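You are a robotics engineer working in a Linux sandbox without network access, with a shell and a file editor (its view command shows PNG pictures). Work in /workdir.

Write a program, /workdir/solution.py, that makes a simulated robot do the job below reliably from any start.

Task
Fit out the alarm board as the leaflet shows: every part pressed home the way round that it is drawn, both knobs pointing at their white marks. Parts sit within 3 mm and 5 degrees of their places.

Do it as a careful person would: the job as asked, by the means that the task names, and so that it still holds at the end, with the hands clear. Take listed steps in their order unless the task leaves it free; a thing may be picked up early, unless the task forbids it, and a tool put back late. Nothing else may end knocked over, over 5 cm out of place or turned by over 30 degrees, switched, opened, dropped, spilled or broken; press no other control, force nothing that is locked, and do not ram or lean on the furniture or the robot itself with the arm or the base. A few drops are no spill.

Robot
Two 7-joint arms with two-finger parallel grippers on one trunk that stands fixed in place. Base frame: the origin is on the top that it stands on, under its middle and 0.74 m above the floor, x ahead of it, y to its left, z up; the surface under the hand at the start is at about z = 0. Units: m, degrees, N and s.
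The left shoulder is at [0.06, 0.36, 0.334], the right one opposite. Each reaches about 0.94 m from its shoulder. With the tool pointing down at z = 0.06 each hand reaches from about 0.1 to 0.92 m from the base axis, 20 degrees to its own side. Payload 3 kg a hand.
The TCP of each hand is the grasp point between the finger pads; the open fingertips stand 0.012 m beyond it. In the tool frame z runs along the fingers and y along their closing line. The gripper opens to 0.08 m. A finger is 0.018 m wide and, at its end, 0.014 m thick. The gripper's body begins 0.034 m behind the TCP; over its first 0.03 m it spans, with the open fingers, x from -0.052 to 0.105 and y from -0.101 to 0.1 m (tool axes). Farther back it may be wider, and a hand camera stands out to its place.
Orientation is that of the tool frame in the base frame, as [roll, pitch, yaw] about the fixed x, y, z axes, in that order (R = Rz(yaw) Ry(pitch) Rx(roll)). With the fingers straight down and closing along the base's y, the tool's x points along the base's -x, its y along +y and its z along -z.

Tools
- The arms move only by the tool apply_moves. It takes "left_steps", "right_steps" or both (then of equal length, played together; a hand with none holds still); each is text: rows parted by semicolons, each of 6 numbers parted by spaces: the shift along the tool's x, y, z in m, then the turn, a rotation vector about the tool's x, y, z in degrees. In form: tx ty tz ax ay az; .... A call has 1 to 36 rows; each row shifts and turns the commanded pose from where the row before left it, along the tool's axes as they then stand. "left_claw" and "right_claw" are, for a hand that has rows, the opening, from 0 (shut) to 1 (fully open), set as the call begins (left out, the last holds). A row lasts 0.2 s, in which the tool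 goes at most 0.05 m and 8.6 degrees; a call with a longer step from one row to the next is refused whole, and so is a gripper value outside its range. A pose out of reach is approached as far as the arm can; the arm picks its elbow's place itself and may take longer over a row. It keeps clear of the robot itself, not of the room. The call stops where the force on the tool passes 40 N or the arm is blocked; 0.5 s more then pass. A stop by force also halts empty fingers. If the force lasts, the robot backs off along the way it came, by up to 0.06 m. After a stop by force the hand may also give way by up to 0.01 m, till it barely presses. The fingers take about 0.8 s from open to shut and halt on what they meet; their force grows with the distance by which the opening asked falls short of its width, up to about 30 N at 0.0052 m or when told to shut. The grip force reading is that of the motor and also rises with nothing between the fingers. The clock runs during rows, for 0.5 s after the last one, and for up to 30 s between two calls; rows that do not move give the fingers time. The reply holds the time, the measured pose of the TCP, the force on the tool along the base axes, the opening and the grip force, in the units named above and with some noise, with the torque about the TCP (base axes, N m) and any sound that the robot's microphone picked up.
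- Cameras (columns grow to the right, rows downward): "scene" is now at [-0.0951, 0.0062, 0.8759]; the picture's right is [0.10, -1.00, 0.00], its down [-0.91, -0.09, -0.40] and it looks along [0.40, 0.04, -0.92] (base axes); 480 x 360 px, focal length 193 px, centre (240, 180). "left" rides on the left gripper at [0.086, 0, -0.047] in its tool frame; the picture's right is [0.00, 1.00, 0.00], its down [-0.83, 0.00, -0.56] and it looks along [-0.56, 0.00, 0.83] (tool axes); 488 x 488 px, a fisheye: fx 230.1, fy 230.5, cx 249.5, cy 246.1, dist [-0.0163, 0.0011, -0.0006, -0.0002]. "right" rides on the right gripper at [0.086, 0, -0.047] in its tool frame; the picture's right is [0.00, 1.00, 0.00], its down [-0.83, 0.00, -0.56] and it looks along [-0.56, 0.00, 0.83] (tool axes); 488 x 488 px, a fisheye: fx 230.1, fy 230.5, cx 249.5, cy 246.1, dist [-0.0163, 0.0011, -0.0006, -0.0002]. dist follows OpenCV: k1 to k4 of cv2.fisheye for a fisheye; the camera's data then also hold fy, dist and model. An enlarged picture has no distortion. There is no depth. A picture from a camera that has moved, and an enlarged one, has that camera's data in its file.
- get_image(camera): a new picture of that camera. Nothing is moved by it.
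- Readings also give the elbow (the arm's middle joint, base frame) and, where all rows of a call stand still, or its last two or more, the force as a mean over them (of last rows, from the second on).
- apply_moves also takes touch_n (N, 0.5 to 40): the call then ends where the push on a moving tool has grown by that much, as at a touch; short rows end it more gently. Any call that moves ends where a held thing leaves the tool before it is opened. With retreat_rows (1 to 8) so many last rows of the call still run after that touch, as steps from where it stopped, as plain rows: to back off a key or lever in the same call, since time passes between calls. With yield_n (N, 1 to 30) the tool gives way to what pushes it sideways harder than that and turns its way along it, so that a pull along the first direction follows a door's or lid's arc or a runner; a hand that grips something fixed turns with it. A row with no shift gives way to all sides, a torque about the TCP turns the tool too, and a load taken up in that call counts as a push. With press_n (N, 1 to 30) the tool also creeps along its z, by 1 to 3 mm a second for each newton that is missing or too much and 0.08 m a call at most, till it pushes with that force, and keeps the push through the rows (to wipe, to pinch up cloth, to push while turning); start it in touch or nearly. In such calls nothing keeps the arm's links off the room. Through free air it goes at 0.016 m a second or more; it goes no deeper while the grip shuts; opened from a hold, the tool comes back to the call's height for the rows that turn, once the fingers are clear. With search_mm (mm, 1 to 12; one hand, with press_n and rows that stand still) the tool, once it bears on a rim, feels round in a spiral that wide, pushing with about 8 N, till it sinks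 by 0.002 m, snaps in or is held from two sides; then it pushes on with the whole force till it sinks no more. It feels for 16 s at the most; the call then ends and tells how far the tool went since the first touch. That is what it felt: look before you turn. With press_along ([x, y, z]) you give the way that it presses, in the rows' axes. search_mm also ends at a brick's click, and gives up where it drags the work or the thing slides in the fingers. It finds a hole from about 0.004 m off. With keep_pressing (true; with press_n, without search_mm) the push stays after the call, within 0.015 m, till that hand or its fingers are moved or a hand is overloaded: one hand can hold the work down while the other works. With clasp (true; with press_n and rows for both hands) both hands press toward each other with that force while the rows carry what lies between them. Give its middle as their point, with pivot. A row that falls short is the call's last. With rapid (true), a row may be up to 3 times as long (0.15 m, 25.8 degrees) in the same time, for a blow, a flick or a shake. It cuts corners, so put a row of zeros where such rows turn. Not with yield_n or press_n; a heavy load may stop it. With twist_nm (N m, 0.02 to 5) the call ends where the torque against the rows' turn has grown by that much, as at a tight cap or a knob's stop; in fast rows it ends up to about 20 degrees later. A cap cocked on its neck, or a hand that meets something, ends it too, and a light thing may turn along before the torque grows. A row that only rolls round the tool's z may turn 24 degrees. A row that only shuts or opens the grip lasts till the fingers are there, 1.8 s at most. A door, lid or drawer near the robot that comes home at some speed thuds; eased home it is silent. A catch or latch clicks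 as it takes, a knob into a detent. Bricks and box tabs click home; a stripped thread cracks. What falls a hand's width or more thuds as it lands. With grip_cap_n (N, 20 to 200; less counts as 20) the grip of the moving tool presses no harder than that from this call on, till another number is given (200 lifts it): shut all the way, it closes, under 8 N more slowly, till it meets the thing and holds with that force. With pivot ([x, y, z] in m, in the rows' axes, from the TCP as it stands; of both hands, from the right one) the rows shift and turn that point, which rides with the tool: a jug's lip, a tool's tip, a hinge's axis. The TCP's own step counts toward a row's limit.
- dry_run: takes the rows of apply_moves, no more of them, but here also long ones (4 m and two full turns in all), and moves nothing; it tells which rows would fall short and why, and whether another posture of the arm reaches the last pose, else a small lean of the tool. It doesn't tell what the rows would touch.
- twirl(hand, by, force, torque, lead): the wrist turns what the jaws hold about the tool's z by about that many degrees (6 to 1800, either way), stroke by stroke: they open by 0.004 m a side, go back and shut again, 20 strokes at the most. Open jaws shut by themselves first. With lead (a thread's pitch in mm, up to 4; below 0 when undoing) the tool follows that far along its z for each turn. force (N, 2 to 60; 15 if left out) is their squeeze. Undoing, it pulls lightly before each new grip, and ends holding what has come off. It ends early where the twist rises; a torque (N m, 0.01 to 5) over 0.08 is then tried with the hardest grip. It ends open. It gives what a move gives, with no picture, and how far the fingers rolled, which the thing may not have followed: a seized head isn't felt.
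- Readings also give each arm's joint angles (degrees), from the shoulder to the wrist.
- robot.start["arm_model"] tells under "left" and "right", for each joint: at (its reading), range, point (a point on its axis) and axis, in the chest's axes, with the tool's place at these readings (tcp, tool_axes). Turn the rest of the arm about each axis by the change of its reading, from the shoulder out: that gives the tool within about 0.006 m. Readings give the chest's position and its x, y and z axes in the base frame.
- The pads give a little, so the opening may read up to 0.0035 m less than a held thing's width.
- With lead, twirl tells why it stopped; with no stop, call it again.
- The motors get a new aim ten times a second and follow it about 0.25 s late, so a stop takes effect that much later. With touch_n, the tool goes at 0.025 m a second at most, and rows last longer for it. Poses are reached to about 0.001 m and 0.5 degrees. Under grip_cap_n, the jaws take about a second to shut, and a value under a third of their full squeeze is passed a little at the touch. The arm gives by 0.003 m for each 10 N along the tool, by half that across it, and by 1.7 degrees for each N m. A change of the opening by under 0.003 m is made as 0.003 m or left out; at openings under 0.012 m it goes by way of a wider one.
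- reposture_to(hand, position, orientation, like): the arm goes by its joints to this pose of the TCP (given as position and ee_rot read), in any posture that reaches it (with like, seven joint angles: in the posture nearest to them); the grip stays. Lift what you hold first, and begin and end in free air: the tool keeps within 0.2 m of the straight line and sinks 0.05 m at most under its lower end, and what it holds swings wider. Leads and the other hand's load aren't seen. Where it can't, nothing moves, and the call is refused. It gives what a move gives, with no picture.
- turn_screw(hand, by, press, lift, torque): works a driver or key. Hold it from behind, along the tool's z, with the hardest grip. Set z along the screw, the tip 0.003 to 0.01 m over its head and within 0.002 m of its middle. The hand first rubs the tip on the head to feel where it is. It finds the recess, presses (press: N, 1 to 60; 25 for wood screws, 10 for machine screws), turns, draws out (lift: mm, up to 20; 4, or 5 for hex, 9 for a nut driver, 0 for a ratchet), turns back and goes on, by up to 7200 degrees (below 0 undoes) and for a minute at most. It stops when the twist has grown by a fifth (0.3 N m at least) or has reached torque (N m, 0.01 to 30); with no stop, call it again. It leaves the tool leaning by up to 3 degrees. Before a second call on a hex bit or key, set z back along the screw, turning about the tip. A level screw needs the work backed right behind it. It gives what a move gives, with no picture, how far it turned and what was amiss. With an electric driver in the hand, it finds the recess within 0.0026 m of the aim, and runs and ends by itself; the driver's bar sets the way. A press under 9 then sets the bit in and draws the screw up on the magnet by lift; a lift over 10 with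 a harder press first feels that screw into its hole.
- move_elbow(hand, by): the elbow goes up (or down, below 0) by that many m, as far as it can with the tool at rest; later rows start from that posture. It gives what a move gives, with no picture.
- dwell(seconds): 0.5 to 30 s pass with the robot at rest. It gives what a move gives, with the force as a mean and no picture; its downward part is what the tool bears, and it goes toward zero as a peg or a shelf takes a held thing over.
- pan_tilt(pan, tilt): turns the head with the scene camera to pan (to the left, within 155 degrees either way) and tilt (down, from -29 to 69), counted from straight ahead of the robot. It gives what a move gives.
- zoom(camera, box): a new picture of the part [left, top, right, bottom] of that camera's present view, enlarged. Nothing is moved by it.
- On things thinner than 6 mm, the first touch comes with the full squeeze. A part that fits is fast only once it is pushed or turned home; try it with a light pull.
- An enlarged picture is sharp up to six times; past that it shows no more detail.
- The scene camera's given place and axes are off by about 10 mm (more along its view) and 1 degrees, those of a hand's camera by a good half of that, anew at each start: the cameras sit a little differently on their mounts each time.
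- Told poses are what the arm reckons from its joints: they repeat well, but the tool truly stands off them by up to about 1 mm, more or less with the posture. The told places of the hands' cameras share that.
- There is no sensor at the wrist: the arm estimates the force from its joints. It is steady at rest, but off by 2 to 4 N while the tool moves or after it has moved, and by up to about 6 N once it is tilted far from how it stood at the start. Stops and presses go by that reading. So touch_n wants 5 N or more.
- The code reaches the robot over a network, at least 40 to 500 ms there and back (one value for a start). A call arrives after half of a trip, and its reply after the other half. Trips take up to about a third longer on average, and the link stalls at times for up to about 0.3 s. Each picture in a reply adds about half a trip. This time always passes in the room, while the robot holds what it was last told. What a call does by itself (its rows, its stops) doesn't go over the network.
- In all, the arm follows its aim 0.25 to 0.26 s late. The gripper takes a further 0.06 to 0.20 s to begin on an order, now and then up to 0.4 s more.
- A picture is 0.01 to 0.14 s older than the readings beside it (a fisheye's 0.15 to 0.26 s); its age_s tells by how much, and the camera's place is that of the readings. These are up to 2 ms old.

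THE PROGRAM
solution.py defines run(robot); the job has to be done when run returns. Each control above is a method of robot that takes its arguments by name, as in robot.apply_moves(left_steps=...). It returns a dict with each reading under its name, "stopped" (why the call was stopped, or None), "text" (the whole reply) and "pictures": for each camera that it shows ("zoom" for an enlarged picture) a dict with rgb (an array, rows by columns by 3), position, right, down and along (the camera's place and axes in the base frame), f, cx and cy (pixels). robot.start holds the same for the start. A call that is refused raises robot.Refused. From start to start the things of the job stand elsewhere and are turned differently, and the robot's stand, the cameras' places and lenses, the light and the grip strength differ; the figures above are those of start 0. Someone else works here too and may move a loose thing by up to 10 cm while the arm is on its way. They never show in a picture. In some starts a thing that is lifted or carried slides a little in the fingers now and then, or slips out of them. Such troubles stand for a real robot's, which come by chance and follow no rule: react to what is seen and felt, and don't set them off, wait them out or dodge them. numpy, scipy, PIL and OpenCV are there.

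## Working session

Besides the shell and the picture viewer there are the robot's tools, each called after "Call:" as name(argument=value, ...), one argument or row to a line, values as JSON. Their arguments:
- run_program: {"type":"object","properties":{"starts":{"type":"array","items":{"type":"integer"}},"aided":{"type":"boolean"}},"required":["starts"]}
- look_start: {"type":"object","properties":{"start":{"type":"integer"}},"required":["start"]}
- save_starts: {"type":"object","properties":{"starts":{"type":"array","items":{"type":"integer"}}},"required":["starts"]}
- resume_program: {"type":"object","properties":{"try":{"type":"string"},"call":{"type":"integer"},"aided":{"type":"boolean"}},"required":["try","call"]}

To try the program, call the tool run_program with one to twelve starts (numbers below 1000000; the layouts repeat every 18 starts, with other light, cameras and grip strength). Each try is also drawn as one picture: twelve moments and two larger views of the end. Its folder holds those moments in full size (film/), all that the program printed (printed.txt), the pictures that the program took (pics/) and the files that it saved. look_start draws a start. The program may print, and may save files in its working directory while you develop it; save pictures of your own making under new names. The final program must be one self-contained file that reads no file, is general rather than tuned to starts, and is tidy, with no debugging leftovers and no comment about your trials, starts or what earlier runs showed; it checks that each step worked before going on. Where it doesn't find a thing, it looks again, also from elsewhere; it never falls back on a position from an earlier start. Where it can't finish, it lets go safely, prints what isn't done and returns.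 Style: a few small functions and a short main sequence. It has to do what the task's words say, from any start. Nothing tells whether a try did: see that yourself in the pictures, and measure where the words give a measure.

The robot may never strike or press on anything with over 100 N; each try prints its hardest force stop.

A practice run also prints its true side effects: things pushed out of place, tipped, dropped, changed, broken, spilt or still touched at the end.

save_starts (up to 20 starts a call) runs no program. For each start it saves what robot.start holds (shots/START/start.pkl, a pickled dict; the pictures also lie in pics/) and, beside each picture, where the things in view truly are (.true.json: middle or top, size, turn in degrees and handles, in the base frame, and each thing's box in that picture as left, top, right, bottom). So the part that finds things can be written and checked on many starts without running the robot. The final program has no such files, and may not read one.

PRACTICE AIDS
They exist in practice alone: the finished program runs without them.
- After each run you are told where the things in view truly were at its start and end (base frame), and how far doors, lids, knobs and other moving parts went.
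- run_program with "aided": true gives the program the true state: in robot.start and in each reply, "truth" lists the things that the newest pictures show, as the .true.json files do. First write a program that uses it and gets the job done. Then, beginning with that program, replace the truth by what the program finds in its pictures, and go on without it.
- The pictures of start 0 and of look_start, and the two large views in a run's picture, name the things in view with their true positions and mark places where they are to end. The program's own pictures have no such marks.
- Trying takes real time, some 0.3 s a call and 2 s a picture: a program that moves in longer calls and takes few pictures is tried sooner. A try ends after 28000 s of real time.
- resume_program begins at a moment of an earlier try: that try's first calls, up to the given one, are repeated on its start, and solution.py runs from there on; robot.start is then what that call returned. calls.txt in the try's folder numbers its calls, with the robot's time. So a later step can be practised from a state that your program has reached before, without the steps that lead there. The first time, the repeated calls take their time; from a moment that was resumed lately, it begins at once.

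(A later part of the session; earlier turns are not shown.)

```bash
cd /workdir && cat src/job.py
```

```text
from plan import *
# ---------------------------------------------------------------- the job

class Job:
    """The robot, what it knows of the table, and which arm is at work."""

    def __init__(self, robot):
        self.robot, self.world = robot, World()
        self.arms, self.active = [Arm(robot, side) for side in ("left", "right")], None
        self.setbacks, self.unsure = [], False
        for arm in self.arms:
            arm.slide(shift(-0.03, 0, 0.37 - arm.pose[2, 3]) @ arm.pose, 0.04)
            arm.park(FLAT)
        self.head = Head(robot)

    def use(self, arm):
        """Parks the arm at work unless it is this one."""
        if self.active not in (None, arm):
            self.active.park(self.world.terrain())
        self.active = arm

    def choices(self, arms, tools, costs, terrain, reach, onward=lambda arm, index: 0):
        """The cheapest of the poses that an arm reaches, as (cost, arm, index, posture)."""
        found, best = [], np.inf
        for index in np.argsort(costs):
            if costs[index] >= best:
                break
            for arm in arms:
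                strain, joints = reach(arm, tools[index], terrain)
                if strain < np.inf:
                    cost = costs[index] + strain + 0.3 * (arm is not self.active)
                    cost += self.doubt(arm, tools[index]) + onward(arm, index)
                    found.append((cost, arm, index, joints))
                    best = min(best, cost)
        return sorted(found, key=lambda choice: choice[0])

    def visits(self, spots, radius):
        """How many setbacks there have been within a radius of spots."""
        return sum(np.linalg.norm((spots - tool[:3, 3])[..., :2], axis=-1) < radius for _, tool in self.setbacks)

    def doubt(self, arm, tool):
        """The cost of a pose for lying near ones at which an arm has failed."""
        return sum(0.7 + 2.5 * (angle(inverse(tool) @ failed) < 18) for other, failed in self.setbacks
                   if other is arm and distance(tool, failed) < 0.025)

    @contextlib.contextmanager
    def aiming(self, arm, tool):
        """Remembers a pose of the tool if the steps toward it fail."""
        self.setbacks.append((arm, tool))
        yield
        self.setbacks.pop()


def check_hold(job, arm, trust=0.15):
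    """Looks how the part sits in the fingers, with that much trust that it has not slid. Tells whether it is seen."""
    shape, others = arm.part.shape, job.world.things()
    view = arm.picture(apply(arm.pose @ arm.held, shape.centre), shape.radius + 0.012)
    if arm.width < 0.01:
        arm.part.lost_at, arm.part = arm.pose[:3, 3], None
        raise Trouble("a part slipped out")
    before, pads = arm.pose @ arm.held, arm.pose @ shift(0, 0, 0.008)
    guesses = [(pads @ turn("y", swing) @ inverse(pads) @ before, [3, 1, 3, 2, 10, 3]) for swing in (0, -15, 15)]
    if arm.part.name == "siren":
        guesses += [(before @ turn("z", yaw), [0.6, 0.6, 0.6, 3, 3, 10]) for yaw in range(-45, 45, 15)]
    fits = [fit(shape, guess, [view], spread, others, (2, 1, 0.5, 0.3, 0.2), arm.pose) for guess, spread in guesses]
    fits.append(fit(shape, before, [view], [0.6, 0.6, 0.6, 1, 2, 1.5], others, (0.6, 0.3, 0.2), arm.pose))

    def rating(pose, share):
        slid = np.linalg.norm(apply(pose, shape.corners) - apply(before, shape.corners), axis=1).mean()
        return share + evidence(shape, pose, [view], others) - trust * min(slid / (2 * MM), 1)
    pose, share = max(fits, key=lambda pair: rating(*pair))
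    if share > 0.4:
        arm.held = inverse(arm.pose) @ pose
    return share > 0.4


def take_hold(job, part, arm, joints, grip, width, leeway=1.6 * MM):
    """Closes a hand on a part, after a last look at it. Gives that arm."""
    job.use(arm)
    with job.aiming(arm, part.pose @ grip):
        arm.grip(width + 2 * GAP)
        arm.travel(joints, job.world.terrain())
        view = arm.picture(part.middle, part.shape.radius + 0.015)
        others = job.world.things(without=part)
        pose, share = fit(part.shape, part.pose, [view], [0.7, 0.7, 0.4, 1, 1, 1.5], others, (2, 1, 0.5, 0.3))
        if share < 0.45:
            raise Trouble("it is not where it was")
        arm.arrive(raised(pose @ grip, 0.03))
        arm.arrive(pose @ grip, step=0.004, touch_n=9)
        arm.grip(0)
        if abs(arm.width + 0.7 * MM - width) > leeway:
            arm.grip(width + 2 * GAP)
            raise Trouble("the fingers missed it")
    arm.part, arm.held, part.pose, part.plugged = part, inverse(arm.pose) @ pose, None, None
    return arm


def let_go(job, arm):
    """Opens the fingers and draws the hand back."""
    job.world.put(arm.part, arm.pose @ arm.held)
    arm.grip(arm.width + 2 * GAP + MM)
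    arm.slide(raised(arm.pose, LIFT))
    arm.part = None


def set_down(job, arm):
    """Sets the held part down on a free spot, as upright as it can be."""
    joints, tool = choose_rest(job, arm)
    with job.aiming(arm, tool):
        arm.travel(joints, job.world.terrain())
        floor = lowest(tool @ arm.held, arm.part.shape.corners)
        leeway = 0.004 if check_hold(job, arm) else 0.025
        tool = shift(0, 0, floor - lowest(tool @ arm.held, arm.part.shape.corners)) @ tool
        arm.arrive(shift(0, 0, leeway) @ tool)
    arm.slide(shift(0, 0, -MM) @ tool, step=0.0008, touch_n=5)
    let_go(job, arm)
    job.setbacks.append((arm, tool))


def lift_out(job, part, *pinch):
    """Lifts a part out of a tight spot, held anyhow, and sets it down in the open."""
    arm = take_hold(job, part, *pinch, leeway=4 * MM)
    arm.arrive(shift(0, 0, LIFT) @ arm.pose, step=0.006)
    check_hold(job, arm, 0.05)
    set_down(job, arm)


def drag(job, part, arm, joints, tool, way):
    """Draws a part over the table with the fingertips, to where there is room to take it."""
    job.use(arm)
    with job.aiming(arm, tool):
        arm.grip(0)
        arm.travel(joints, job.world.terrain())
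        arm.arrive(shift(0, 0, 0.004) @ tool, step=0.004, touch_n=9)
        if not arm.slide(shift(0, 0, -5 * MM) @ tool, step=0.0006, touch_n=5)["stopped"]:
            raise Trouble("the fingers missed it")
    arm.slide(way @ arm.pose, step=0.002, press_n=6, press_along=(-tool[2, :3]).tolist())
    arm.slide(raised(way @ tool, LIFT))
    job.world.put(part, way @ part.pose)
    job.setbacks.append((arm, tool))


def line_up(job, arm, seat, height, trust=0.15):
    """Brings the held part over its seat by a look at it and at the board. Gives the tool's pose with the part home."""
    if not check_hold(job, arm, trust):
        raise Trouble("it does not show in the hand")
    view = arm.picture(apply(job.world.fixtures[BOARD], seat[:3, 3]), 0.07)
    view.fingers.append((arm.part.shape, arm.pose @ arm.held))
    board = refit(job.world, BOARD, [view], (3, 1.5, 0.7, 0.4, 0.3))
    if board is None:
        raise Trouble("the board is not where it was")
    home = frame((level(board) @ seat)[:3, :3], apply(board, seat[:3, 3])) @ inverse(arm.held)
    arm.arrive(shift(0, 0, height) @ home)
    return home


def insert(job, arm, joints, number):
    """Presses the held part into one of its seats and lets go."""
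    world, part = job.world, arm.part
    part.snapped, part.presses = False, 0
    seat = inverse(world.fixtures[BOARD]) @ world.seats(part)[number]
    with job.aiming(arm, world.fixtures[BOARD] @ seat @ inverse(arm.held)):
        arm.travel(joints, world.terrain())
        line_up(job, arm, seat, 0.013)
        for trust in (0.15, 0.05, 0.05):
            home = line_up(job, arm, seat, 0.011, trust)
            arm.slide(shift(0, 0, -MM) @ home, step=0.0012, touch_n=6)
            if not part.snapped:
                arm.press(25)
            if not part.snapped:
                arm.press(28, search_mm=3)
            if part.snapped or arm.pose[2, 3] - home[2, 3] < 3.5 * MM:
                arm.held = inverse(arm.pose) @ world.seats(part)[number]
                return let_go(job, arm)
            arm.slide(shift(0, 0, 0.013) @ home)
        raise Trouble(f"the {part.name} does not go in")


def adjust(job, part):
    """Takes hold of a part in its socket and presses it once more; a knob that is down is turned to its mark."""
    _, high, _, turned = job.world.misfit(part)
    grasp = choose_grasp(job, part)
    if not grasp:
        raise Trouble(f"no hand gets at the {part.name}")
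    arm = take_hold(job, part, *grasp)
    if part.name == "knob" and part.pressed and high < 1.2 * MM:
        arm.slide(arm.pose @ arm.held @ turn("z", -turned) @ inverse(arm.held))
    else:
        arm.press(30)
        part.presses += 1
    let_go(job, arm)


def fetch(job, part):
    """Takes a loose part home if it can; else it is brought to where it is easier to take."""
    grasp, visits = choose_grasp(job, part), job.visits(part.middle, 0.03)
    remedies = [(choose_pinch, lift_out), (choose_drag, drag)] if not grasp or visits > 2 else []
    for choose, remedy in remedies[::-1 if visits % 2 else 1]:
        way = choose(job, part)
        if way:
            return remedy(job, part, *way)
    if not grasp:
        raise Trouble(f"no hand gets at the {part.name}")
    arm = take_hold(job, part, *grasp)
    arm.arrive(shift(0, 0, LIFT) @ arm.pose)
    way = check_hold(job, arm, 0.05) and choose_seat(job, arm)
    insert(job, arm, *way) if way else set_down(job, arm)


def is_home(world, part, views):
    """Whether views show a part, which has been pressed, in its seat."""
    board = refit(world, BOARD, views, (2, 1, 0.5, 0.3))
    if board is None or part.plugged is None:
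        return False
    others = world.things(without=part)
    pose, share = fit(part.shape, board @ part.plugged, views, [0.3, 0.3, 3, 3, 3, 8], others, (3, 2, 1, 0.5, 0.3))
    if share <= 0.5:
        return False
    world.put(part, level(board) @ inverse(board) @ pose)
    aside, high, tipped, turned = world.misfit(part)
    seated = aside < 1.5 * MM and high < 1.2 * MM and tipped < 3
    return part.pressed and seated and abs(turned) < (2 if part.name == "knob" else 4)


def advance(job, part):
    """Takes a part one step on. Tells whether it is seen to be home."""
    if part.pose is None:
        hunt(job, part)
    views = examine(job, part)
    if part.plugged is None:
        fetch(job, part)
    elif is_home(job.world, part, views):
        return True
    else:
        adjust(job, part)
    return part.plugged is not None and is_home(job.world, part, [job.active.picture(part.middle, 0.06)])


def back_off(job):
    """Gets the hand at work clear and empty, with what it held set down."""
    arm = job.active
    if arm:
        if arm.pose[2, 3] < 0.075:
            arm.slide(raised(arm.pose, 0.08 - arm.pose[2, 3]))
        if arm.pose[0, 3] < 0.25:
            arm.slide(shift(0.02) @ arm.pose)
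        if arm.part and arm.width > 0.01:
            set_down(job, arm)
        arm.part = None


def persist(job, tries, step, *args):
    """Repeats a step till it tells that it is done; after any trouble, all is looked for anew."""
    job.setbacks = []
    for _ in range(tries):
        try:
            if job.unsure:
                back_off(job)
                (survey if job.head.calibrated else overview)(job)
                job.unsure = False
            if step(job, *args):
                return True
        except (Trouble, job.robot.Refused) as trouble:
            print("Trying again:", trouble)
            job.unsure = True
    return False


def get_ready(job):
    """Calibrates the cameras and finds everything."""
    overview(job)
    for arm in job.arms:
        calibrate_hand(job, arm)
    calibrate_head(job)
    survey(job)
    return True


def finish(job):
    """Leaves both hands empty and clear."""
    back_off(job)
    job.use(None)
    return True


def run(robot):
    job = Job(robot)
    parts = job.world.parts
    if persist(job, 4, get_ready):
        for part in parts + parts:  # the second round is for what is left, and for the knobs, which turn freely
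            if not part.done or part.name == "knob":
                part.done = persist(job, 12, advance, part)
    persist(job, 3, finish)
    missing = [part.name for part in parts if not part.done]
    print("Not done: " + ", ".join(missing) if missing else "All parts are home.")
```

```bash
cd /workdir && cat src/plan.py src/world.py
```

```text
from look import *
# ---------------------------------------------------------------- choosing how to hold and where to put

LEANS = np.arange(-112, 113, 4)  # how far from upright, about the closing line, a part may be when it is set down
DEPTHS = (2.4, 3, 3.8, 5, 6.5, 8.5, 11, 14)  # how far the fingertips may reach down the gripped faces, in mm


def grips(part, yaws, width, x, z, half, leeway):
    """Poses of the tool in a part's frame for one of its GRIPS, as the part now lies, and their costs.

    A part is best held in the middle; one that sits askew in its socket, toward its high end.
    """
    offsets = np.unique(np.linspace(-leeway, leeway, 5 if leeway > 5 else 3))
    rise = np.zeros(3) if part.plugged is None else 1.5 * part.pose[2, :3]
    spots = [(shift(x * MM, 0, z * MM) @ turn("z", yaw) @ shift(along * MM),
              0.6 * abs(along) / max(leeway, 1) + (along / 12) ** 2 - along * rise @ turn("z", yaw)[:3, 0])
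             for yaw in yaws for along in offsets]
    tilts = [(turn("y", tilt) @ DOWN, 0) for tilt in range(-180, 180, 9 if yaws is ROUND else 4)]
    depths = [(shift(0, 0, (deep - half) * MM), (6 / deep) ** 2) for deep in DEPTHS if deep < half + 9]
    frames, costs = chain(spots, tilts, depths)
    frames = frames @ shift(0, 0, -12 * MM)
    tools = part.pose @ frames
    usable = (slant(tools) < 56) & (np.abs(tools[:, 2, 1]) < 0.72)
    frames, costs = frames[usable], costs[usable] + slant(tools[usable]) / 60 + 3 * tools[usable, 2, 1] ** 2
    for rows in batches(np.arange(len(frames))):
        seen = (part.shape.edges[::2, 0] - frames[rows, None, :3, 3]) @ frames[rows, :3, :3]
        across, sideways, deep = np.moveaxis(seen, 2, 0) / MM
        blocked = (deep < -30) | ((np.abs(across) < 10) & (deep < 13) & (np.abs(sideways) > width / 2 + 0.3))
        costs[rows[blocked.any(1)]] = np.inf
    return frames, costs


def seatings(world, part, frames, width, terrain, costs):
    """For each of a part's seats and each way of holding it: the tool's pose and its cost."""
    tools = world.seats(part)[:, None] @ frames
    costs = costs + np.where(slant(tools) < 26, (slant(tools) / 14) ** 2, np.inf)
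    return tools, np.array([terrain.crowding(row, width, cost) for row, cost in zip(tools, costs)])


def rests(shape, frames, width, costs, drop=0.0):
    """For each of the LEANS and each way of holding a shape: the tool's pose to set it on the origin, and its cost.

    The part will tip on till its middle is lowest. It should not tip far, and it should end as upright as can be.
    """
    poses = np.tile(np.eye(4), (len(LEANS), len(frames), 1, 1))
    for row, lean in zip(poses, LEANS):
        row[:, :3, :3] = Rotation.from_rotvec(np.radians(lean) * frames[:, :3, 1]).as_matrix()
        row[:, :2, 3], row[:, 2, 3] = -row[:, :2, :3] @ shape.centre, drop - (row[:, 2, :3] @ shape.corners.T).min(1)
    heights = np.pad(poses[..., 2, :] @ np.r_[shape.centre, 1], ((1, 1), (0, 0)), constant_values=1)
    ends = np.arange(len(LEANS))[:, None] + np.argmin([heights[:-2], heights[1:-1], heights[2:]], 0) - 1
    for _ in range(5):
        ends = np.take_along_axis(ends, ends, 0)
    askew, tipping = ndimage.maximum_filter1d(np.abs(LEANS[ends]), 3, 0), np.abs(LEANS[ends] - LEANS[:, None])
    costs = costs + 8 + askew / 11 + tipping / 6
    tools = poses @ frames
    return tools, np.array([FLAT.crowding(row, width, cost + slant(row) / 60) for row, cost in zip(tools, costs)])


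def best_grasp(job, part, terrain, grip):
    """The best way to use one of a part's GRIPS, as a list of at most one (cost, arm, posture above it, frame, width).

    Best is a hold in which the part goes straight home; next best one in which it can be stood upright.
    """
    width, (frames, costs) = grip[1] * MM, grips(part, *grip)
    costs = terrain.crowding(part.pose @ frames, width, costs)
    frames, costs = frames[costs < np.inf], costs[costs < np.inf]
    if not len(frames):
        return []
    homes, homing = seatings(job.world, part, frames, width, terrain, costs)
    laying = len(job.setbacks) + np.concatenate([rests(part.shape, frames[rows], width, costs[rows])[1].min(0)
                                                 for rows in batches(np.arange(len(frames)))])
    least = np.minimum(homing.min(0), laying)

    def onward(arm, k):
        found = job.choices([arm], homes[:, k], homing[:, k], terrain, Arm.reach_down)
        return min([laying[k] + 0.5] + [choice[0] for choice in found]) - least[k]
    found = job.choices(job.arms, part.pose @ frames, least, terrain, Arm.reach_down, onward)
    return [(cost, arm, joints, frames[k], width) for cost, arm, k, joints in found[:1] if cost < np.inf]


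def choose_grasp(job, part):
    """An arm, its posture above a part, the tool's pose in the part's frame and the part's width there, or None."""
    terrain = job.world.terrain(without=part)
    options = [option for grip in GRIPS[part.name] for option in best_grasp(job, part, terrain, grip)]
    return min(options, key=lambda option: option[0])[1:] if options else None


def pinches(part):
    """Poses of the tool in which the fingers would catch a part anywhere, its widths there, and the costs."""
    points = apply(part.pose, part.shape.edges[:, 0])
    top = shift(*part.middle[:2], points[:, 2].max())
    tools, costs = chain([(top @ turn("z", yaw), 0) for yaw in range(0, 360, 10)],
                         [(shift(along * MM), (along / 12) ** 2) for along in range(-16, 17, 4)],
                         [(turn("x", roll), (roll / 20) ** 2) for roll in (-20, -10, 0, 10, 20)],
                         [(turn("y", tilt) @ DOWN, abs(tilt) / 40) for tilt in (-36, -18, 0, 18, 36)],
                         [(shift(0, 0, (deep - 12) * MM), (6 / deep) ** 2) for deep in (3, 4.5, 6.5, 9, 13)])
    widths = np.zeros(len(tools))
    for rows in batches(np.arange(len(tools))):
        seen = np.float32(points - tools[rows, None, :3, 3]) @ np.float32(tools[rows, :3, :3] / MM)
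        inset = np.minimum(9 - np.abs(seen[..., 0]), 12 - seen[..., 2])  # how far a point lies within the pads' outline
        outer, inner = (np.where(inset > least, [seen[..., 1], -seen[..., 1]], -99) for least in (-0.5, 1.5))
        touched = outer > outer.max(2, keepdims=True) - 0.7
        left, right = (touched[..., None] * seen).sum(2) / touched.sum(2)[..., None]
        skew, taper = np.degrees(np.arccos(unit(left - right)[:, 1].clip(0, 1))), (outer.max(2) - inner.max(2)).max(0)
        widths[rows] = outer.max(2).sum(0) * MM
        tools[rows, :3, 3] += tools[rows, :3, 1] * (left + right)[:, 1:2] / 2 * MM
        firm = (skew < 22) & (taper < 0.7) & (widths[rows] > 11.5 * MM) & (widths[rows] < 0.072)
        costs[rows] += np.where(firm & (seen[..., 2].min(1) > -30), (skew / 10) ** 2 + 2 * taper, np.inf)
    return tools, widths.round(3), costs


def choose_pinch(job, part):
    """Like choose_grasp, but any hold will do in which the part can be lifted out of where it lies."""
    terrain, (tools, widths, costs) = job.world.terrain(without=part), pinches(part)
    for width in np.unique(widths[costs < np.inf]):
        costs[widths == width] = terrain.crowding(tools[widths == width], width, costs[widths == width])
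    for _, arm, k, joints in job.choices(job.arms, tools, costs, terrain, Arm.reach_down):
        return arm, joints, inverse(part.pose) @ tools[k], widths[k]


def choose_seat(job, arm):
    """The posture above the seat that suits the held part best and the number of that seat, or None."""
    terrain, hold = job.world.terrain(), shift(0, 0, 0.8 * MM) @ inverse(arm.held)
    tools, costs = seatings(job.world, arm.part, hold[None], arm.width + 0.7 * MM, terrain, np.zeros(1))
    for _, _, number, joints in job.choices([arm], tools[:, 0], costs[:, 0], terrain, Arm.reach_down):
        return joints, number


def free_spots(job, arm, terrain):
    """The best places to set the held part down, with their costs: level, roomy, and near the hand and the board."""
    spots = floor_spots(terrain, (0.33, 0), (0.2, 0.5), 0.02)
    tight, roomy = (terrain.height(spots, margin) - terrain.height(spots, -margin) < MM
                    for margin in (int(arm.part.shape.radius / MM) + extra for extra in (3, 18)))
    costs = np.where(tight, 1.5 * ~roomy, np.inf) + 2 * (terrain.height(spots, 112) > 0.05)
    costs += 2 * job.visits(spots, 0.05) + 2 * np.linalg.norm(spots - arm.pose[:3, 3], axis=1)
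    costs += 5 * np.linalg.norm(spots - [0.36, job.world.fixtures[BOARD][1, 3], 0], axis=1)
    costs += 25 * np.maximum(0, 0.28 - spots[:, 0])
    return [(shift(*spots[k]), costs[k]) for k in np.argsort(costs)[:60]]


def dumps(arm, drop):
    """Poses of the tool that set the held part on the origin with any side up, and their costs."""
    for tilt in range(-32, 33, 16):
        pose = resting(arm.part.shape, turn("y", tilt) @ DOWN @ arm.held)
        yield shift(0, 0, drop) @ pose @ inverse(arm.held), 30 + apply(pose, arm.part.shape.centre)[2] / (2 * MM)


def choose_rest(job, arm):
    """A posture and the tool's pose below it to set the held part down on a free spot."""
    terrain, shape = job.world.terrain(), arm.part.shape
    places, yaws = free_spots(job, arm, terrain), [(turn("z", yaw), 0) for yaw in range(0, 360, 24)]
    for drop in (0, 0.005, 0.012):
        holds, costs = (row[:, 0] for row in rests(shape, inverse(arm.held)[None], arm.width, np.zeros(1), drop))
        tools, costs = chain(places, yaws, [(holds[k], costs[k]) for k in np.argsort(costs)[:4]] + [*dumps(arm, drop)])
        costs = terrain.crowding(tools, arm.width, costs + 3 * (tools @ arm.held)[:, 0, 2] ** 2)
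        for _, _, k, joints in job.choices([arm], tools, costs, terrain, Arm.reach_down):
            return joints, tools[k]
    raise Trouble("there is no free spot for it")


def drags(job, part, terrain):
    """The best few shifts that take a part into the open without meeting anything."""
    ways = np.array([far * turn("z", yaw)[:3, 0] for yaw in range(0, 360, 15) for far in (0.015, 0.03, 0.05, 0.07)])
    swept = apply(part.pose, part.shape.edges[:, 0]) + np.linspace(0, 1, 36)[:, None, None, None] * ways[:, None]
    gaps = (swept[..., 2] - terrain.height(swept)).clip(max=0).sum(2)
    costs = np.where((gaps < gaps[0] - 5 * MM).any(0), np.inf, 10 * np.linalg.norm(ways, axis=1))
    costs += 2 * job.visits(part.middle + ways, 0.035)
    for margin, high in ((2, 0.008), (8, 0.008), (16, 0.008), (26, 0.008), (35, 0.1), (55, 0.1), (75, 0.1)):
        costs += terrain.height(part.middle + ways, int(part.shape.radius / MM) + margin) > high
    return [shift(*ways[k]) for k in np.argsort(costs)[:6] if costs[k] < np.inf]


def choose_drag(job, part):
    """An arm, its posture above a part, the tool's pose with shut fingers on the part and a shift for it, or None."""
    terrain, points = job.world.terrain(without=part), apply(part.pose, part.shape.edges[:, 0])
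    top = points[points[:, 2] > points[:, 2].max() - 0.5 * MM].mean(0)
    tools, leans = chain([(shift(*top) @ turn("z", yaw), 0) for yaw in range(0, 360, 15)],
                         [(turn("y", tilt) @ DOWN @ shift(9 * MM * np.sign(tilt), 0, -12 * MM), abs(tilt) / 30)
                          for tilt in (-55, -48, -40, -32, -24, 24, 32, 40, 48, 55)])
    for way in drags(job, part, terrain):
        costs = terrain.crowding(way @ tools, 0, terrain.crowding(tools, 0, leans))
        found = job.choices(job.arms, tools, costs, terrain, Arm.reach_down,
                            lambda arm, k: arm.reach_down(way @ tools[k], terrain)[0])
        for _, arm, k, joints in (choice for choice in found if choice[0] < np.inf):
            return arm, joints, tools[k], way
from models import *
# ---------------------------------------------------------------- what stands where, and the room around it

CORNER, CELLS = np.array([-0.3, -1.1]), np.array([1300, 2200])  # where the height map begins, and its size in mm
GAP = 2.5 * MM  # how far each finger stands off a part before it closes
GRAIN = 0.05 * MM  # the unit in which heights are stored


def lattice(x, y, z, step):
    """Points all over a box that is given by its spans in mm."""
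    spans = (np.linspace(a, b, int(np.ceil((b - a) / step)) + 1) for a, b in (x, y, z))
    points = np.array(list(itertools.product(*spans)))
    return points[((points == points.min(0)) | (points == points.max(0))).any(1)] * MM


FINGER_POINTS = np.r_[lattice((-9, 9), (0.6, 17.5), (-6, 12), 3), lattice((-11, 11), (3, 23.5), (-14, -6), 5),
                      lattice((-11, 11), (3, 29.5), (-34, -14), 7)]
HAND_POINTS = np.r_[lattice((-20, 20), (-96, 96), (-42, -34), 8), lattice((-26, 26), (-102, 102), (-105, -42), 13),
                    lattice((-51.5, -26), (-16, 16), (-92, -44.5), 8), lattice((26, 96), (-20, 20), (-64, -51), 8),
                    lattice((80, 105), (-20, 20), (-95, -64), 10)]


def finger_points(width):
    """Points all over the fingers, from where they hold something of that width to where they have let go of it."""
    points = FINGER_POINTS + [0, width / 2, 0]
    return np.r_[points, points * [1, -1, 1]]


class Terrain:
    """The height of everything on the table, on a grid of 1 mm."""

    def __init__(self, ground, things):
        heights = np.zeros_like(ground)
        for points in sorted((apply(pose, points) for shape, pose in things for _, points in shape.solids),
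                             key=lambda points: points[:, 2].max()):
            corners = cv2.convexHull(((points[:, :2] - CORNER)[:, ::-1] / MM * 16).astype(np.int32))
            cv2.fillConvexPoly(heights, corners, float(points[:, 2].max()), shift=4)
        self.maps = {0: np.uint16(np.maximum(heights, ground) / GRAIN + 0.5)}
        coarse = cv2.dilate(self.maps[0], np.ones((11, 11), np.uint8))[::10, ::10] * np.float32(GRAIN)
        self.surroundings = np.lib.stride_tricks.sliding_window_view(np.pad(coarse, 10, "edge"), (21, 21))

    def height(self, points, margin=0):
        """The highest ground within a margin (mm) around points; with a margin below 0, the lowest."""
        if margin not in self.maps:
            form = cv2.MORPH_ELLIPSE if abs(margin) < 8 else cv2.MORPH_RECT
            disc = cv2.getStructuringElement(form, (2 * abs(margin) + 1,) * 2)
            self.maps[margin] = (cv2.dilate if margin > 0 else cv2.erode)(self.maps[0], disc)
        return self.maps[margin][self.cells(points, 1)] * np.float32(GRAIN)

    def cells(self, points, size):
        return tuple(((points[..., k] - CORNER[k]) / (size * MM) + 0.5).astype(int).clip(0, CELLS[k] // size - 1)
                     for k in (0, 1))

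    def clearance(self, tools, points, margins):
        """For each margin and each pose of the tool, the least height of points of the hand above the ground."""
        tools, points = np.float32(tools), np.float32(points)
        placed = points @ tools[:, :3, :3].transpose(0, 2, 1) + tools[:, None, :3, 3]
        return np.array([(placed[..., 2] - self.height(placed, margin)).min(-1) for margin in margins])

    def admits(self, shape, poses):
        """Whether a shape can be in poses: the bulk of it must not lie under the ground."""
        core = shape.centre + 0.6 * (shape.edges[::len(shape.edges) // 24, 0] - shape.centre)
        placed = np.float32(core @ poses[:, :3, :3].transpose(0, 2, 1) + poses[:, None, :3, 3])
        return (placed[..., 2] < self.height(placed) - MM).mean(1) < 0.15

    def crowding(self, tools, width, costs):
        """Adds to the costs of poses for how tight they are with that width in the hand; infinite at a touch."""
        costs = costs + np.where(slant(tools) < 60, 0, np.inf)
        for points, margins, heights in ((finger_points(width), (1, 2, 4), (0.3, 0.9, 1.9)),
                                         (HAND_POINTS, (5, 12, 25), (1, 3, 3))):
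            for rows in batches(np.flatnonzero(costs < np.inf)):
                tight = self.clearance(tools[rows], points, margins) < np.array(heights)[:, None] * MM
                costs[rows] += np.where(tight[0], np.inf, [1.5, 0.5] @ tight[1:])
        return costs

    def headroom(self, balls):
        """For rows of balls that cover an arm, their least distance from the ground."""
        cells = self.cells(balls, 10)
        x, y = (np.float32(CORNER[k] + 0.01 * (cells[k][..., None] + np.arange(-10, 11)) - balls[..., k, None])
                for k in (0, 1))
        z = (np.float32(balls[..., 2, None, None]) - self.surroundings[cells]).clip(0)
        return np.sqrt((x[..., None] ** 2 + y[..., None, :] ** 2 + z ** 2).min((1, 2, 3))) - 0.065


class Flat(Terrain):
    """A table with nothing on it."""

    def clearance(self, tools, points, margins):
        corners = points[ConvexHull(points).vertices]
        return np.tile((tools[:, 2, :3] @ corners.T).min(1) + tools[:, 2, 3], (len(margins), 1))


FLAT = Flat(np.zeros(CELLS, np.float32), [])


class Part:
    """A part, its place on the board, and what is known of it."""

    def __init__(self, name, x, y, z):
        self.name, self.shape, self.place = name, SHAPES[name], shift(x * MM, y * MM, z * MM)
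        self.pose = self.plugged = None  # where it is; and where on the board, while it is in its socket
        self.snapped, self.presses = False, 0  # whether it was heard to snap in, and how often it was pressed again
        self.lost_at, self.mirages = None, []  # where it was last, and where it was not, though it seemed to be
        self.done = False

    @property
    def middle(self):
        return apply(self.pose, self.shape.centre)

    @property
    def pressed(self):
        """Whether it has snapped in, or has been pressed so often that it must have."""
        return self.snapped or self.presses > 2


class World:
    """What is known of the table and the things on it."""

    def __init__(self):
        self.parts = [Part(*place) for place in PLACES]
        self.fixtures = {}
        self.ground = np.zeros(CELLS, np.float32)
        self.bare = np.zeros((0, 3))

    def things(self, without=None):
        """Shapes and poses of all that is known, but for one part or fixture."""
        for part in self.parts:
            if part.plugged is not None:
                part.pose = self.fixtures[BOARD] @ part.plugged
        return ([(shape, pose) for shape, pose in self.fixtures.items() if shape is not without]
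                + [(part.shape, part.pose) for part in self.parts if part.pose is not None and part is not without])

    def terrain(self, without=None):
        return Terrain(self.ground, [(TRUNK, np.eye(4)), *self.things(without)])

    def assembly(self, without):
        """The heights of the board alone, with the parts that are in it."""
        parts = [(part.shape, part.pose) for part in self.parts if part.plugged is not None and part is not without]
        return Terrain(np.zeros_like(self.ground), [(BOARD, self.fixtures[BOARD]), *parts])

    def seats(self, part):
        """The poses in which a part is home."""
        ways = SYMMETRY.get(part.name, 1)
        return np.array([self.fixtures[BOARD] @ part.place @ turn("z", 360 * k / ways) for k in range(ways)])

    def misfit(self, part):
        """How a part lies against the nearest of its seats: aside and too high (m), tipped and turned (degrees)."""
        offset = min((inverse(seat) @ part.pose for seat in self.seats(part)), key=angle)
        turned = 0 if part.name == "siren" else np.degrees(rotvec(offset)[2])
        return np.linalg.norm(offset[:2, 3]), offset[2, 3], slant(offset @ DOWN), turned

    def put(self, part, pose):
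        """Notes where a part is. One that is in its socket goes along with the board from now on."""
        part.pose, part.plugged, part.lost_at = pose, None, pose[:3, 3]
        aside, high, tipped, turned = self.misfit(part)
        if aside < 2.5 * MM and high < 4 * MM and tipped < 8 and (abs(turned) < 20 or part.name == "knob"):
            part.plugged = inverse(self.fixtures[BOARD]) @ pose
        elif part.snapped and np.linalg.norm(part.middle - apply(self.seats(part)[0], part.shape.centre)) < 8 * MM:
            part.plugged = part.place  # what has snapped in is fast, and must not be lifted
```

```bash
cd /workdir && cat src/arm.py src/search.py src/fit.py
```

```text
from world import *
from view import *
from kinem import *
# ---------------------------------------------------------------- an arm with its gripper and camera

LIFT = 0.055  # the height from which a hand comes straight down
GIVE = 0.3 * MM  # how far the arm yields to one newton
NEAR = 3.5 * MM  # how far from its aim the tool may be read though it got there
STILL = np.zeros((1, 6))


class Trouble(Exception):
    """A step did not work."""


class NoWay(Trouble):
    """An arm cannot get to a posture."""


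def enlarge(robot, camera, box):
    return robot.zoom(camera=camera, box=[int(edge) for edge in box])["pictures"]["zoom"]


def raised(tool, height):
    """The tool drawn back as steeply as it can be without its fingers moving sideways."""
    return shift(*height * unit(UP - tool[2, 1] * tool[:3, 1])) @ tool


class Arm:
    """One arm: where it is, what it holds, how it gets somewhere and what its camera sees."""

    def __init__(self, robot, side):
        self.robot, self.side, self.kinematics = robot, side, Kinematics(robot.start, side)
        self.part = self.held = None  # what it holds, and where in the tool's frame
        self.read(robot.start)
        self.lens = robot.start["pictures"][side]
        self.camera = inverse(self.pose) @ camera_pose(self.lens)
        self.mounts = [self.camera[:3, 3].copy()]  # where the camera is in the tool's frame, by each picture
        self.correction, self.table_colour = np.eye(4), None
        y = self.kinematics.points[0, 1]
        self.parking = shift(0.36, y, 0.55) @ DOWN
        self.other_shoulder = np.array([[0.06, side - y, 0.334] for side in (-0.06, 0.06)])

    def read(self, reply, aim=None):
        """Takes in a reply. Where the tool got to its aim, that is more exact than the reading."""
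        attitude = Rotation.from_euler("xyz", reply[self.side + "_ee_rot"], degrees=True)
        self.pose = frame(attitude.as_matrix(), reply[self.side + "_position"])
        if aim is not None and not reply["stopped"]:
            if distance(aim, self.pose) < NEAR and angle(inverse(aim) @ self.pose) < 1.5:
                self.pose = aim
        self.joints, self.width = np.radians(reply[self.side + "_joint angles"]), reply[self.side + "_gripper_width"]
        snap, pop = (str(reply.get("heard")).rfind(sound) for sound in ("snap", "pop"))
        if self.part and snap != pop:  # a part snaps into its socket, and pops where it comes loose again
            self.part.snapped = snap > pop
        return reply

    def move(self, rows, aim=None, **options):
        options[self.side + "_steps"] = "; ".join(" ".join(f"{value:.6f}" for value in row) for row in rows)
        return self.read(self.robot.apply_moves(**options), aim)

    def grip(self, width):
        self.move(STILL, self.pose, **{self.side + "_claw": float(np.clip(width / 0.08, 0, 1))})

    def slide(self, target, step=0.012, **options):
        """Moves the tool straight to a pose."""
        change = inverse(self.pose) @ target
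        count = int(min(35, max(np.linalg.norm(change[:3, 3]) / step, angle(change) / 4))) + 1
        spin = rotvec(change) / count
        return self.move([np.r_[change[:3, 3] / count @ twist(np.r_[0, 0, 0, k * spin])[:3, :3], np.degrees(spin)]
                          for k in range(count)], target, **options)

    def arrive(self, target, **options):
        """Moves the tool straight to a pose that it should reach freely."""
        reply = self.slide(target, **options)
        if reply["stopped"] or distance(self.pose, target) > NEAR:
            raise Trouble(f"the {self.side} hand did not get through")

    def press(self, force, **options):
        """Pushes down and takes the load off again.

        Under load the arm gives way outward, so the push leans a little toward its shoulder.
        """
        up = unit(UP + 0.15 * unit((self.pose[:3, 3] - self.kinematics.points[0]) * [1, 1, 0])) @ self.pose[:3, :3]
        reply = self.move(STILL.repeat(10, 0), press_n=force, press_along=(-up).tolist(), **options)
        load = reply[self.side + "_contact_force"][2]
        if load > 6:
            self.move(np.tile(np.r_[up * GIVE * (load - 3) / 2, 0, 0, 0], (2, 1)))

    def room(self, balls, terrain):
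        """For rows of balls that cover the arm, their least distance from the ground and the other shoulder."""
        apart = np.linalg.norm(balls[:, :, None] - self.other_shoulder, axis=3).min((1, 2))
        return np.minimum(terrain.headroom(balls), apart - 0.145)

    def reach(self, pose, terrain, like=None):
        """The cost of the best posture for a pose, infinite if there is none, and its joint angles."""
        options = self.kinematics.postures(pose)
        costs = self.kinematics.strain(options) + (0 if like is None else ((options - like) ** 2).sum(1))
        best = np.argsort(costs)[:90:3]
        if not len(best):
            return np.inf, None
        room = self.room(self.kinematics.forward(options[best])[1], terrain)
        costs = costs[best] + np.where(room < 0, np.inf, np.maximum(0, 1 - room / 0.04))
        return costs.min(), options[best[costs.argmin()]]

    def reach_down(self, pose, terrain):
        """The same for a pose that is approached from above; the joint angles are those up there."""
        cost, low = self.reach(pose, terrain)
        if cost > 2.5 or terrain.clearance([raised(pose, LIFT)], HAND_POINTS, [5]) < 0:
            return np.inf, None
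        more, high = self.reach(raised(pose, LIFT), terrain, low)
        return (cost + more if more < cost + 1 else np.inf), high

    def route(self, goal, terrain, lift, band):
        """Postures on a way to a goal that is kept up by lift, and within a band across the middle of the table."""
        first, last = self.kinematics.forward(np.array([self.joints, goal]))[0][:, :3, 3]
        count = int(max(np.linalg.norm(last - first) / 0.18, np.abs(goal - self.joints).max() / 1.2)) + 1
        stops = []
        for share in np.linspace(0, 1, count + 1):
            between, point = self.joints + share * (goal - self.joints), first + share * (last - first)
            pose = self.kinematics.forward(between[None])[0][0]
            height = max(point[2], min(first[2], last[2]) + lift)
            pose[:3, 3] = np.clip(point[0], 0.38 - band, 0.38 + band), point[1], height
            if 0 < share < 1 or np.linalg.norm(pose[:3, 3] - point) > 0.01:
                cost, joints = self.reach(pose, terrain, between)
                stops.append(joints if cost < np.inf else between)
        return [*stops, goal]

    def risk(self, stops, terrain):
        """A cost for the stretches of a route that come close to something; infinite if it would touch."""
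        path = np.concatenate([np.linspace(a, b, int(np.abs(b - a).max() / 0.025) + 2)
                               for a, b in zip([self.joints, *stops], stops)])
        tools, balls = self.kinematics.forward(path)
        load = apply(self.held, self.part.shape.corners) if self.part else np.zeros((0, 3))
        gaps = terrain.clearance(tools, np.r_[HAND_POINTS, finger_points(self.width), load], (3, 9, 20))
        touching, *close = (gaps < [[0.003], [0.008], [0.014]]) | (self.room(balls, terrain) < [[-0.008], [0], [0.01]])
        return np.inf if touching[touching.argmin():].any() else np.sum(close)

    def travel(self, goal, terrain, detour=True):
        """Takes the arm to a posture by the safest of several routes, if need be by way of its parking place."""
        ways = list(itertools.product((0, 0.03, 0.07, 0.14, 0.26), (1, 0.1, 0.03)))
        for _ in range(4):
            routes = [self.route(goal, terrain, *way) for way in ways]
            risks = [self.risk(stops, terrain) + 40 * lift + len(stops) for stops, (lift, _) in zip(routes, ways)]
            if min(risks, default=np.inf) == np.inf:
                break
            try:
                for joints in routes[np.argmin(risks)]:
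                    self.swing(joints)
                return
            except self.robot.Refused:
                ways = [way for way, risk in zip(ways, risks) if risk > min(risks)]
        if not detour:
            raise NoWay(f"the {self.side} arm found no way")
        self.park(terrain)
        self.travel(goal, terrain, False)

    def swing(self, joints):
        """Takes the arm straight to a posture."""
        pose = self.kinematics.forward(joints[None])[0][0]
        attitude = Rotation.from_matrix(pose[:3, :3]).as_euler("xyz", degrees=True)
        reply = self.robot.reposture_to(hand=self.side, position=pose[:3, 3].tolist(), orientation=attitude.tolist(),
                                        like=np.degrees(joints).tolist())
        if self.read(reply, pose)["stopped"]:
            raise Trouble(f"the {self.side} arm was stopped on its way")

    def park(self, terrain):
        if distance(self.pose, self.parking) > 0.01:
            options = self.kinematics.postures(self.parking)
            self.travel(options[self.kinematics.strain(options).argmin()], terrain, False)

    def picture(self, point, radius):
        """An enlarged view of what lies within a radius of a point."""
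        self.read(self.robot.dwell(seconds=0.5))
        seen = apply(inverse(self.pose @ self.correction @ self.camera), point)
        half = int(np.clip(self.lens["f"] * np.arctan(radius / np.linalg.norm(seen)), 41, 140))
        middle = self.lens["f"] * np.arccos(unit(seen)[2]) * unit(seen[:2]) + [self.lens["cx"], self.lens["cy"]]
        column, row = np.clip(middle, half, len(self.lens["rgb"]) - half).astype(int)
        picture = enlarge(self.robot, self.side, [column - half, row - half, column + half, row + half])
        self.mounts.append(apply(inverse(self.pose), picture["position"]))
        self.camera[:3, 3] = np.median(self.mounts, 0)
        self.pose[:3, 3] = picture["position"] - self.pose[:3, :3] @ self.camera[:3, 3]
        fingers = [(FINGER, self.pose @ turn("z", way) @ shift(0, self.width / 2)) for way in (0, 180)]
        view = View(picture, seen[2], self.pose, fingers).correct(self.correction)
        return view if self.table_colour is None else view.balance(self.table_colour)
from fit import *
# ---------------------------------------------------------------- searching pictures for shapes by their colours

def match(shape, poses, views, blur=0.0, sparse=1):
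    """How well the colours in the pictures agree with the shape at each pose, from 0 to 1."""
    total, trust = np.zeros(len(poses)), np.full(len(poses), 1e-3)
    for view in views:
        T = (inverse(view.pose) @ poses).astype(np.float32)
        middles = T[:, :3, :3] @ shape.centre + T[:, :3, 3]
        inside = np.flatnonzero(view.shows(view.project(middles)))
        toward = np.rint(-3 * np.einsum("nij,ni->nj", T[inside, :3, :3], unit(middles[inside]))).astype(int)
        _, first, group = np.unique(toward @ [100, 10, 1], return_index=True, return_inverse=True)
        for k, direction in enumerate(toward[first]):
            points, colours, weights = (row[::sparse] for row in shape.pattern(tuple(direction)))
            for rows in batches(inside[group == k]):
                pixels = view.project(points @ T[rows, :3, :3].transpose(0, 2, 1) + T[rows, None, :3, 3])
                visible = view.shows(pixels)
                agreement = np.where(visible, view.resembles(pixels, colours, blur), 0.25) @ weights * sparse
                total[rows] += visible.mean(1) ** 6 * agreement
                trust[rows] += visible.mean(1) ** 6
    return total / trust


def evidence(shape, pose, views, others):
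    """How much of the pictures a shape explains by its colours, less what speaks against it, against its own size."""
    total = 0.0
    for view in views:
        span = np.linspace(-1.2, 1.2, 70) * shape.radius * view.scale
        pixels = view.pixels(apply(pose, shape.centre)) + np.stack(np.meshgrid(span, span), -1).reshape(-1, 2)
        pixels = pixels[view.shows(pixels)]
        depth, colour = cast([(shape, pose)], view, pixels)
        pixels, depth, colour = (row[colour >= 0] for row in (pixels, depth, colour))
        if len(pixels):
            seen = cast([*others, *view.fingers], view, pixels)[0] > depth - 3 * MM
            total += (view.resembles(pixels, colour) - 0.35)[seen].sum() / 70 ** 2 * 5
    return total / len(views)


def crispness(shape, pose, views, others):
    """How much of a shape's edges the pictures show, less what they lack of them, against its own girth."""
    total = 0.0
    for view in views:
        index, pixels, across, colours, _ = outline(shape, pose, view, others)
        if len(index):
            offsets, quality = find_edges(view, pixels, across, colours, 8)
            near = (quality * np.exp(-0.5 * (offsets / (0.4 * MM * view.scale)) ** 2)).max(1)
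            total += (near / (near + 0.1) - 0.5) @ np.linalg.norm(shape.edges[index, 1], axis=1) / (6 * shape.radius)
    return total / len(views)


def polish(shape, pose, views, spread):
    """The pose nearby, within a spread in mm and degrees, at which the colours agree best, and its score."""
    random, spread = np.random.default_rng(0), metric(spread)
    mean = np.zeros(6)
    for width in np.geomspace(spread, 0.1 * spread, 12):
        steps = mean + width * random.normal(size=(160, 6))
        scores = match(shape, nudge(shape, pose, steps), views, blur=width[0]) - 0.003 * ((steps / spread) ** 2).sum(1)
        mean = steps[np.argsort(-scores)[:8]].mean(0)
    poses = nudge(shape, pose, mean[None])
    return poses[0], match(shape, poses, views)[0]


def likely_spots(shape, spots, views, most):
    """Those spots at which the colours of the shape stand out most from their surroundings."""
    _, colours, weights = shape.pattern((0, 0, 3))
    mix = np.bincount(colours, np.abs(weights), len(COLOURS)) * (np.array(COLOURS) != "pale")
    response = np.zeros(len(spots))
    for view in views:
        share = sum(np.float32(weight / 255) * layer for weight, layer in zip(mix, view.maps))
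        near, far = (cv2.blur(share, (int(k * shape.radius * view.scale),) * 2) for k in (1.1, 3))
        pixels = view.pixels(spots + shape.centre[2] * UP)
        inside = view.shows(pixels)
        column, row = pixels[inside].astype(int).T
        response[inside] = np.maximum(response[inside], (near - far)[row, column])
    best = np.argsort(-response)[:most]
    return spots[best[response[best] > 0.2 * response.max(initial=0.01)]]


def upended(up):
    """The turn that brings a side of a thing to the top."""
    axis = np.cross(up, UP)
    return twist(np.r_[0, 0, 0, np.arccos(np.clip(up[2], -1, 1)) * (unit(axis) if axis.any() else np.eye(3)[0])])


def resting(shape, attitude):
    """The shape in that attitude, standing on the origin with its middle above it."""
    return shift(*-apply(attitude, shape.centre)[:2], -lowest(attitude, shape.corners)) @ attitude


def search(shape, views, spots, spread, ups=(UP,), yaws=None, most=400, keep=4, terrain=None):
    """The best (pose, score) pairs for a shape that rests over one of the spots with one of the given sides up."""
    spots = likely_spots(shape, spots, views, most)
    yaws = yaws or range(0, 360, 10 if shape.radius > 0.03 else 20)
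    turns = [resting(shape, turn("z", yaw) @ upended(up)) for up in ups for yaw in yaws]
    poses = np.tile(turns, (len(spots), 1, 1))
    poses[:, :3, 3] += np.repeat(spots, len(turns), 0)
    poses = poses[np.argsort(-match(shape, poses, views, spread[0] * MM, sparse=6))[:len(poses) // 12 + 1]]
    poses = poses[terrain.admits(shape, poses)] if terrain else poses
    scores, found = match(shape, poses, views, 0.7 * spread[0] * MM) + 0.04 * poses[:, 2, 2], []
    middles = poses[:, :3, :3] @ shape.centre + poses[:, :3, 3]
    while len(found) < keep and scores.max(initial=0) > 0.1:
        best = scores.argmax()
        found.append(polish(shape, poses[best], views, spread))
        near = np.linalg.norm(middles - middles[best], axis=1) < shape.radius
        alike = (poses[:, :3, :3] * poses[best, :3, :3]).sum((1, 2)) > 2.2
        scores = np.where(near & alike, 0, scores - 0.06 * near)
    return sorted(found, key=lambda pair: -pair[1])


def grid(middle, reach, step, z=0.0):
    """Spots on a level grid."""
    x, y = (m + np.arange(-r, r + step / 2, step) for m, r in zip(middle, np.broadcast_to(reach, 2)))
    return np.stack(np.meshgrid(x, y, [z], indexing="ij"), -1).reshape(-1, 3)
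from shape import *
# ---------------------------------------------------------------- fitting shapes to the edges in pictures

def cast(things, view, pixels):
    """Depth and colour at pixels, for (shape, pose) pairs."""
    rays = view.rays(pixels)
    cameras = [inverse(pose) @ view.pose for _, pose in things]
    hits = np.array([shape.cast(T[:3, 3], rays @ T[:3, :3].T) for (shape, _), T in zip(things, cameras)])
    depth, colour = hits[hits[:, 0].argmin(0), :, np.arange(len(rays))].T
    return depth, colour.astype(int)


def outline(shape, pose, view, others):
    """The edge points of a shape that show, with their pixels, normals, colours on each side and weights."""
    T = inverse(view.pose) @ pose
    points, normals = apply(T, shape.edges[:, 0]), shape.edges[:, 2:] @ T[:3, :3].T
    facing = (np.einsum("nkj,nj->nk", normals, points) < 0).sum(1)
    sharp = (normals[:, 0] * normals[:, 1]).sum(1)
    keep = np.flatnonzero(((facing == 1) | ((facing == 2) & (sharp < 0.8))) & view.shows(view.project(points), 6))
    pixels = view.project(points[keep])
    along = view.project(points[keep] + shape.edges[keep, 1] @ T[:3, :3].T) - pixels
    across = unit(along)[:, ::-1] * [1, -1]
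    probes = np.r_[pixels - 1.5 * across, pixels + 1.5 * across, pixels]
    depth, colour = cast([(shape, pose), *others, *view.fingers], view, probes)
    colour = colour.reshape(3, -1)[:2].T
    crease = colour[:, 0] == colour[:, 1]
    seen = (depth.reshape(3, -1)[2] > points[keep, 2] - 0.25 * MM) & ~(crease & (sharp[keep] > 0.75))
    weight = np.minimum(np.linalg.norm(along, axis=1) / 5, 1) * np.where(crease, 0.4, 1)
    return keep[seen], pixels[seen], across[seen], colour[seen], weight[seen]


def find_edges(view, pixels, across, colours, reach):
    """Along each normal, the offsets of the likeliest edges in the picture and how good they are."""
    steps = np.arange(-reach - 3, reach + 4)
    spots = pixels[:, None] + steps[None, :, None] * across[:, None]
    profile = sum(view.sample(spots + k * across[:, None, ::-1] * [1, -1], view.image) for k in (-2, 0, 2)) / 3
    slope = np.linalg.norm(profile[:, 4:-2] - profile[:, 2:-4], axis=2)
    contrast = np.linalg.norm(profile[:, 5:-1] - profile[:, 1:-5], axis=2) / (profile[:, 3:-3].max(2) + 25)
    quality = contrast ** 2 / (contrast ** 2 + 0.2 ** 2)
    colours = np.where(np.isin(colours, [COLOURS.index(tint) for tint in TINTS]), COLOURS.index("pale"), colours)
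    for side, beside in zip(colours.T[..., None], (spots[:, :-6], spots[:, 6:])):
        likeness = np.maximum(view.resembles(beside, side), 0.3 * view.resembles(beside, COLOURS.index("black")))
        quality *= np.where(side < 0, 1, 0.1 + 0.9 * likeness)
    before, here, after = slope[:, :-2], slope[:, 1:-1], slope[:, 2:]
    quality = quality[:, 1:-1] * ((here > before) & (here >= after))
    offset = steps[4:-4] + 0.5 * (after - before) / np.maximum(2 * here - before - after, 1e-6)
    best = np.argsort(-quality, axis=1)[:, :4]
    return np.take_along_axis(offset, best, 1).clip(-reach, reach), np.take_along_axis(quality, best, 1)


def nudge(shape, pose, steps):
    """The pose shifted and turned about the shape's middle, in its own axes, by each row of steps."""
    moves = np.tile(np.eye(4), (len(steps), 1, 1))
    moves[:, :3, :3] = Rotation.from_rotvec(steps[:, 3:]).as_matrix()
    moves[:, :3, 3] = shape.centre + steps[:, :3] - moves[:, :3, :3] @ shape.centre
    return pose @ moves


def edge_misses(shape, pose, view, others, blur):
    """What a view tells of a shape's pose, or None.

    For each edge point that shows: how it moves with the pose and where edges lie near it (both in units of the blur),
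    how good these are, the point's weight, and whether it parts two colours.
    """
    index, pixels, across, colours, weight = outline(shape, pose, view, others)
    if not len(index):
        return None
    T, points, width = inverse(view.pose) @ pose, shape.edges[index, 0], max(blur * MM * view.scale, 1.0)
    slope = np.c_[across * view.f, (across * (view.middle - pixels)).sum(1)] / apply(T, points)[:, 2:] @ T[:3, :3]
    slopes = np.c_[slope, np.cross(points - shape.centre, slope)]
    offsets, quality = find_edges(view, pixels, across, colours, int(2.5 * width) + 3)
    return slopes / width, offsets / width, quality, weight, colours[:, 0] != colours[:, 1]


def fit(shape, pose, views, spread, others=(), blurs=(1.5, 0.8, 0.4, 0.25), axes=np.eye(4)):
    """The pose nearby at which a shape lies on the edges in the pictures, and the share of its outline that is found.

    spread is how far the pose may be off, in mm and degrees along the axes; blurs are the mm that each round forgives.
    """
    stiffness = np.kron(np.eye(2), axes[:3, :3].T @ pose[:3, :3]) / metric(spread)[:, None]
    prior, moved = stiffness.T @ stiffness, np.zeros(6)
    for blur in blurs:
        rows = [row for row in (edge_misses(shape, pose, view, others, blur) for view in views) if row]
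        if not rows:
            return pose, 0.0
        (slopes, offsets, quality, weight, border), step = map(np.concatenate, zip(*rows)), np.zeros(6)
        for width in np.geomspace(1, 0.65, 8):
            miss = offsets - (slopes @ step)[:, None]
            likely = quality * np.exp(-0.5 * (miss / width) ** 2)
            share = likely / (likely.sum(1, keepdims=True) + 0.08) * weight[:, None] / (3 * width) ** 2
            step = step + np.linalg.solve((slopes.T * share.sum(1)) @ slopes + prior,
                                          slopes.T @ (share * miss).sum(1) - prior @ (moved + step))
        pose, moved = nudge(shape, pose, step[None])[0], moved + step
    near = (quality * np.exp(-0.5 * miss ** 2)).max(1)
    return pose, float(np.average(1.1 * near / (near + 0.1), weights=weight * border + 1e-9))
```

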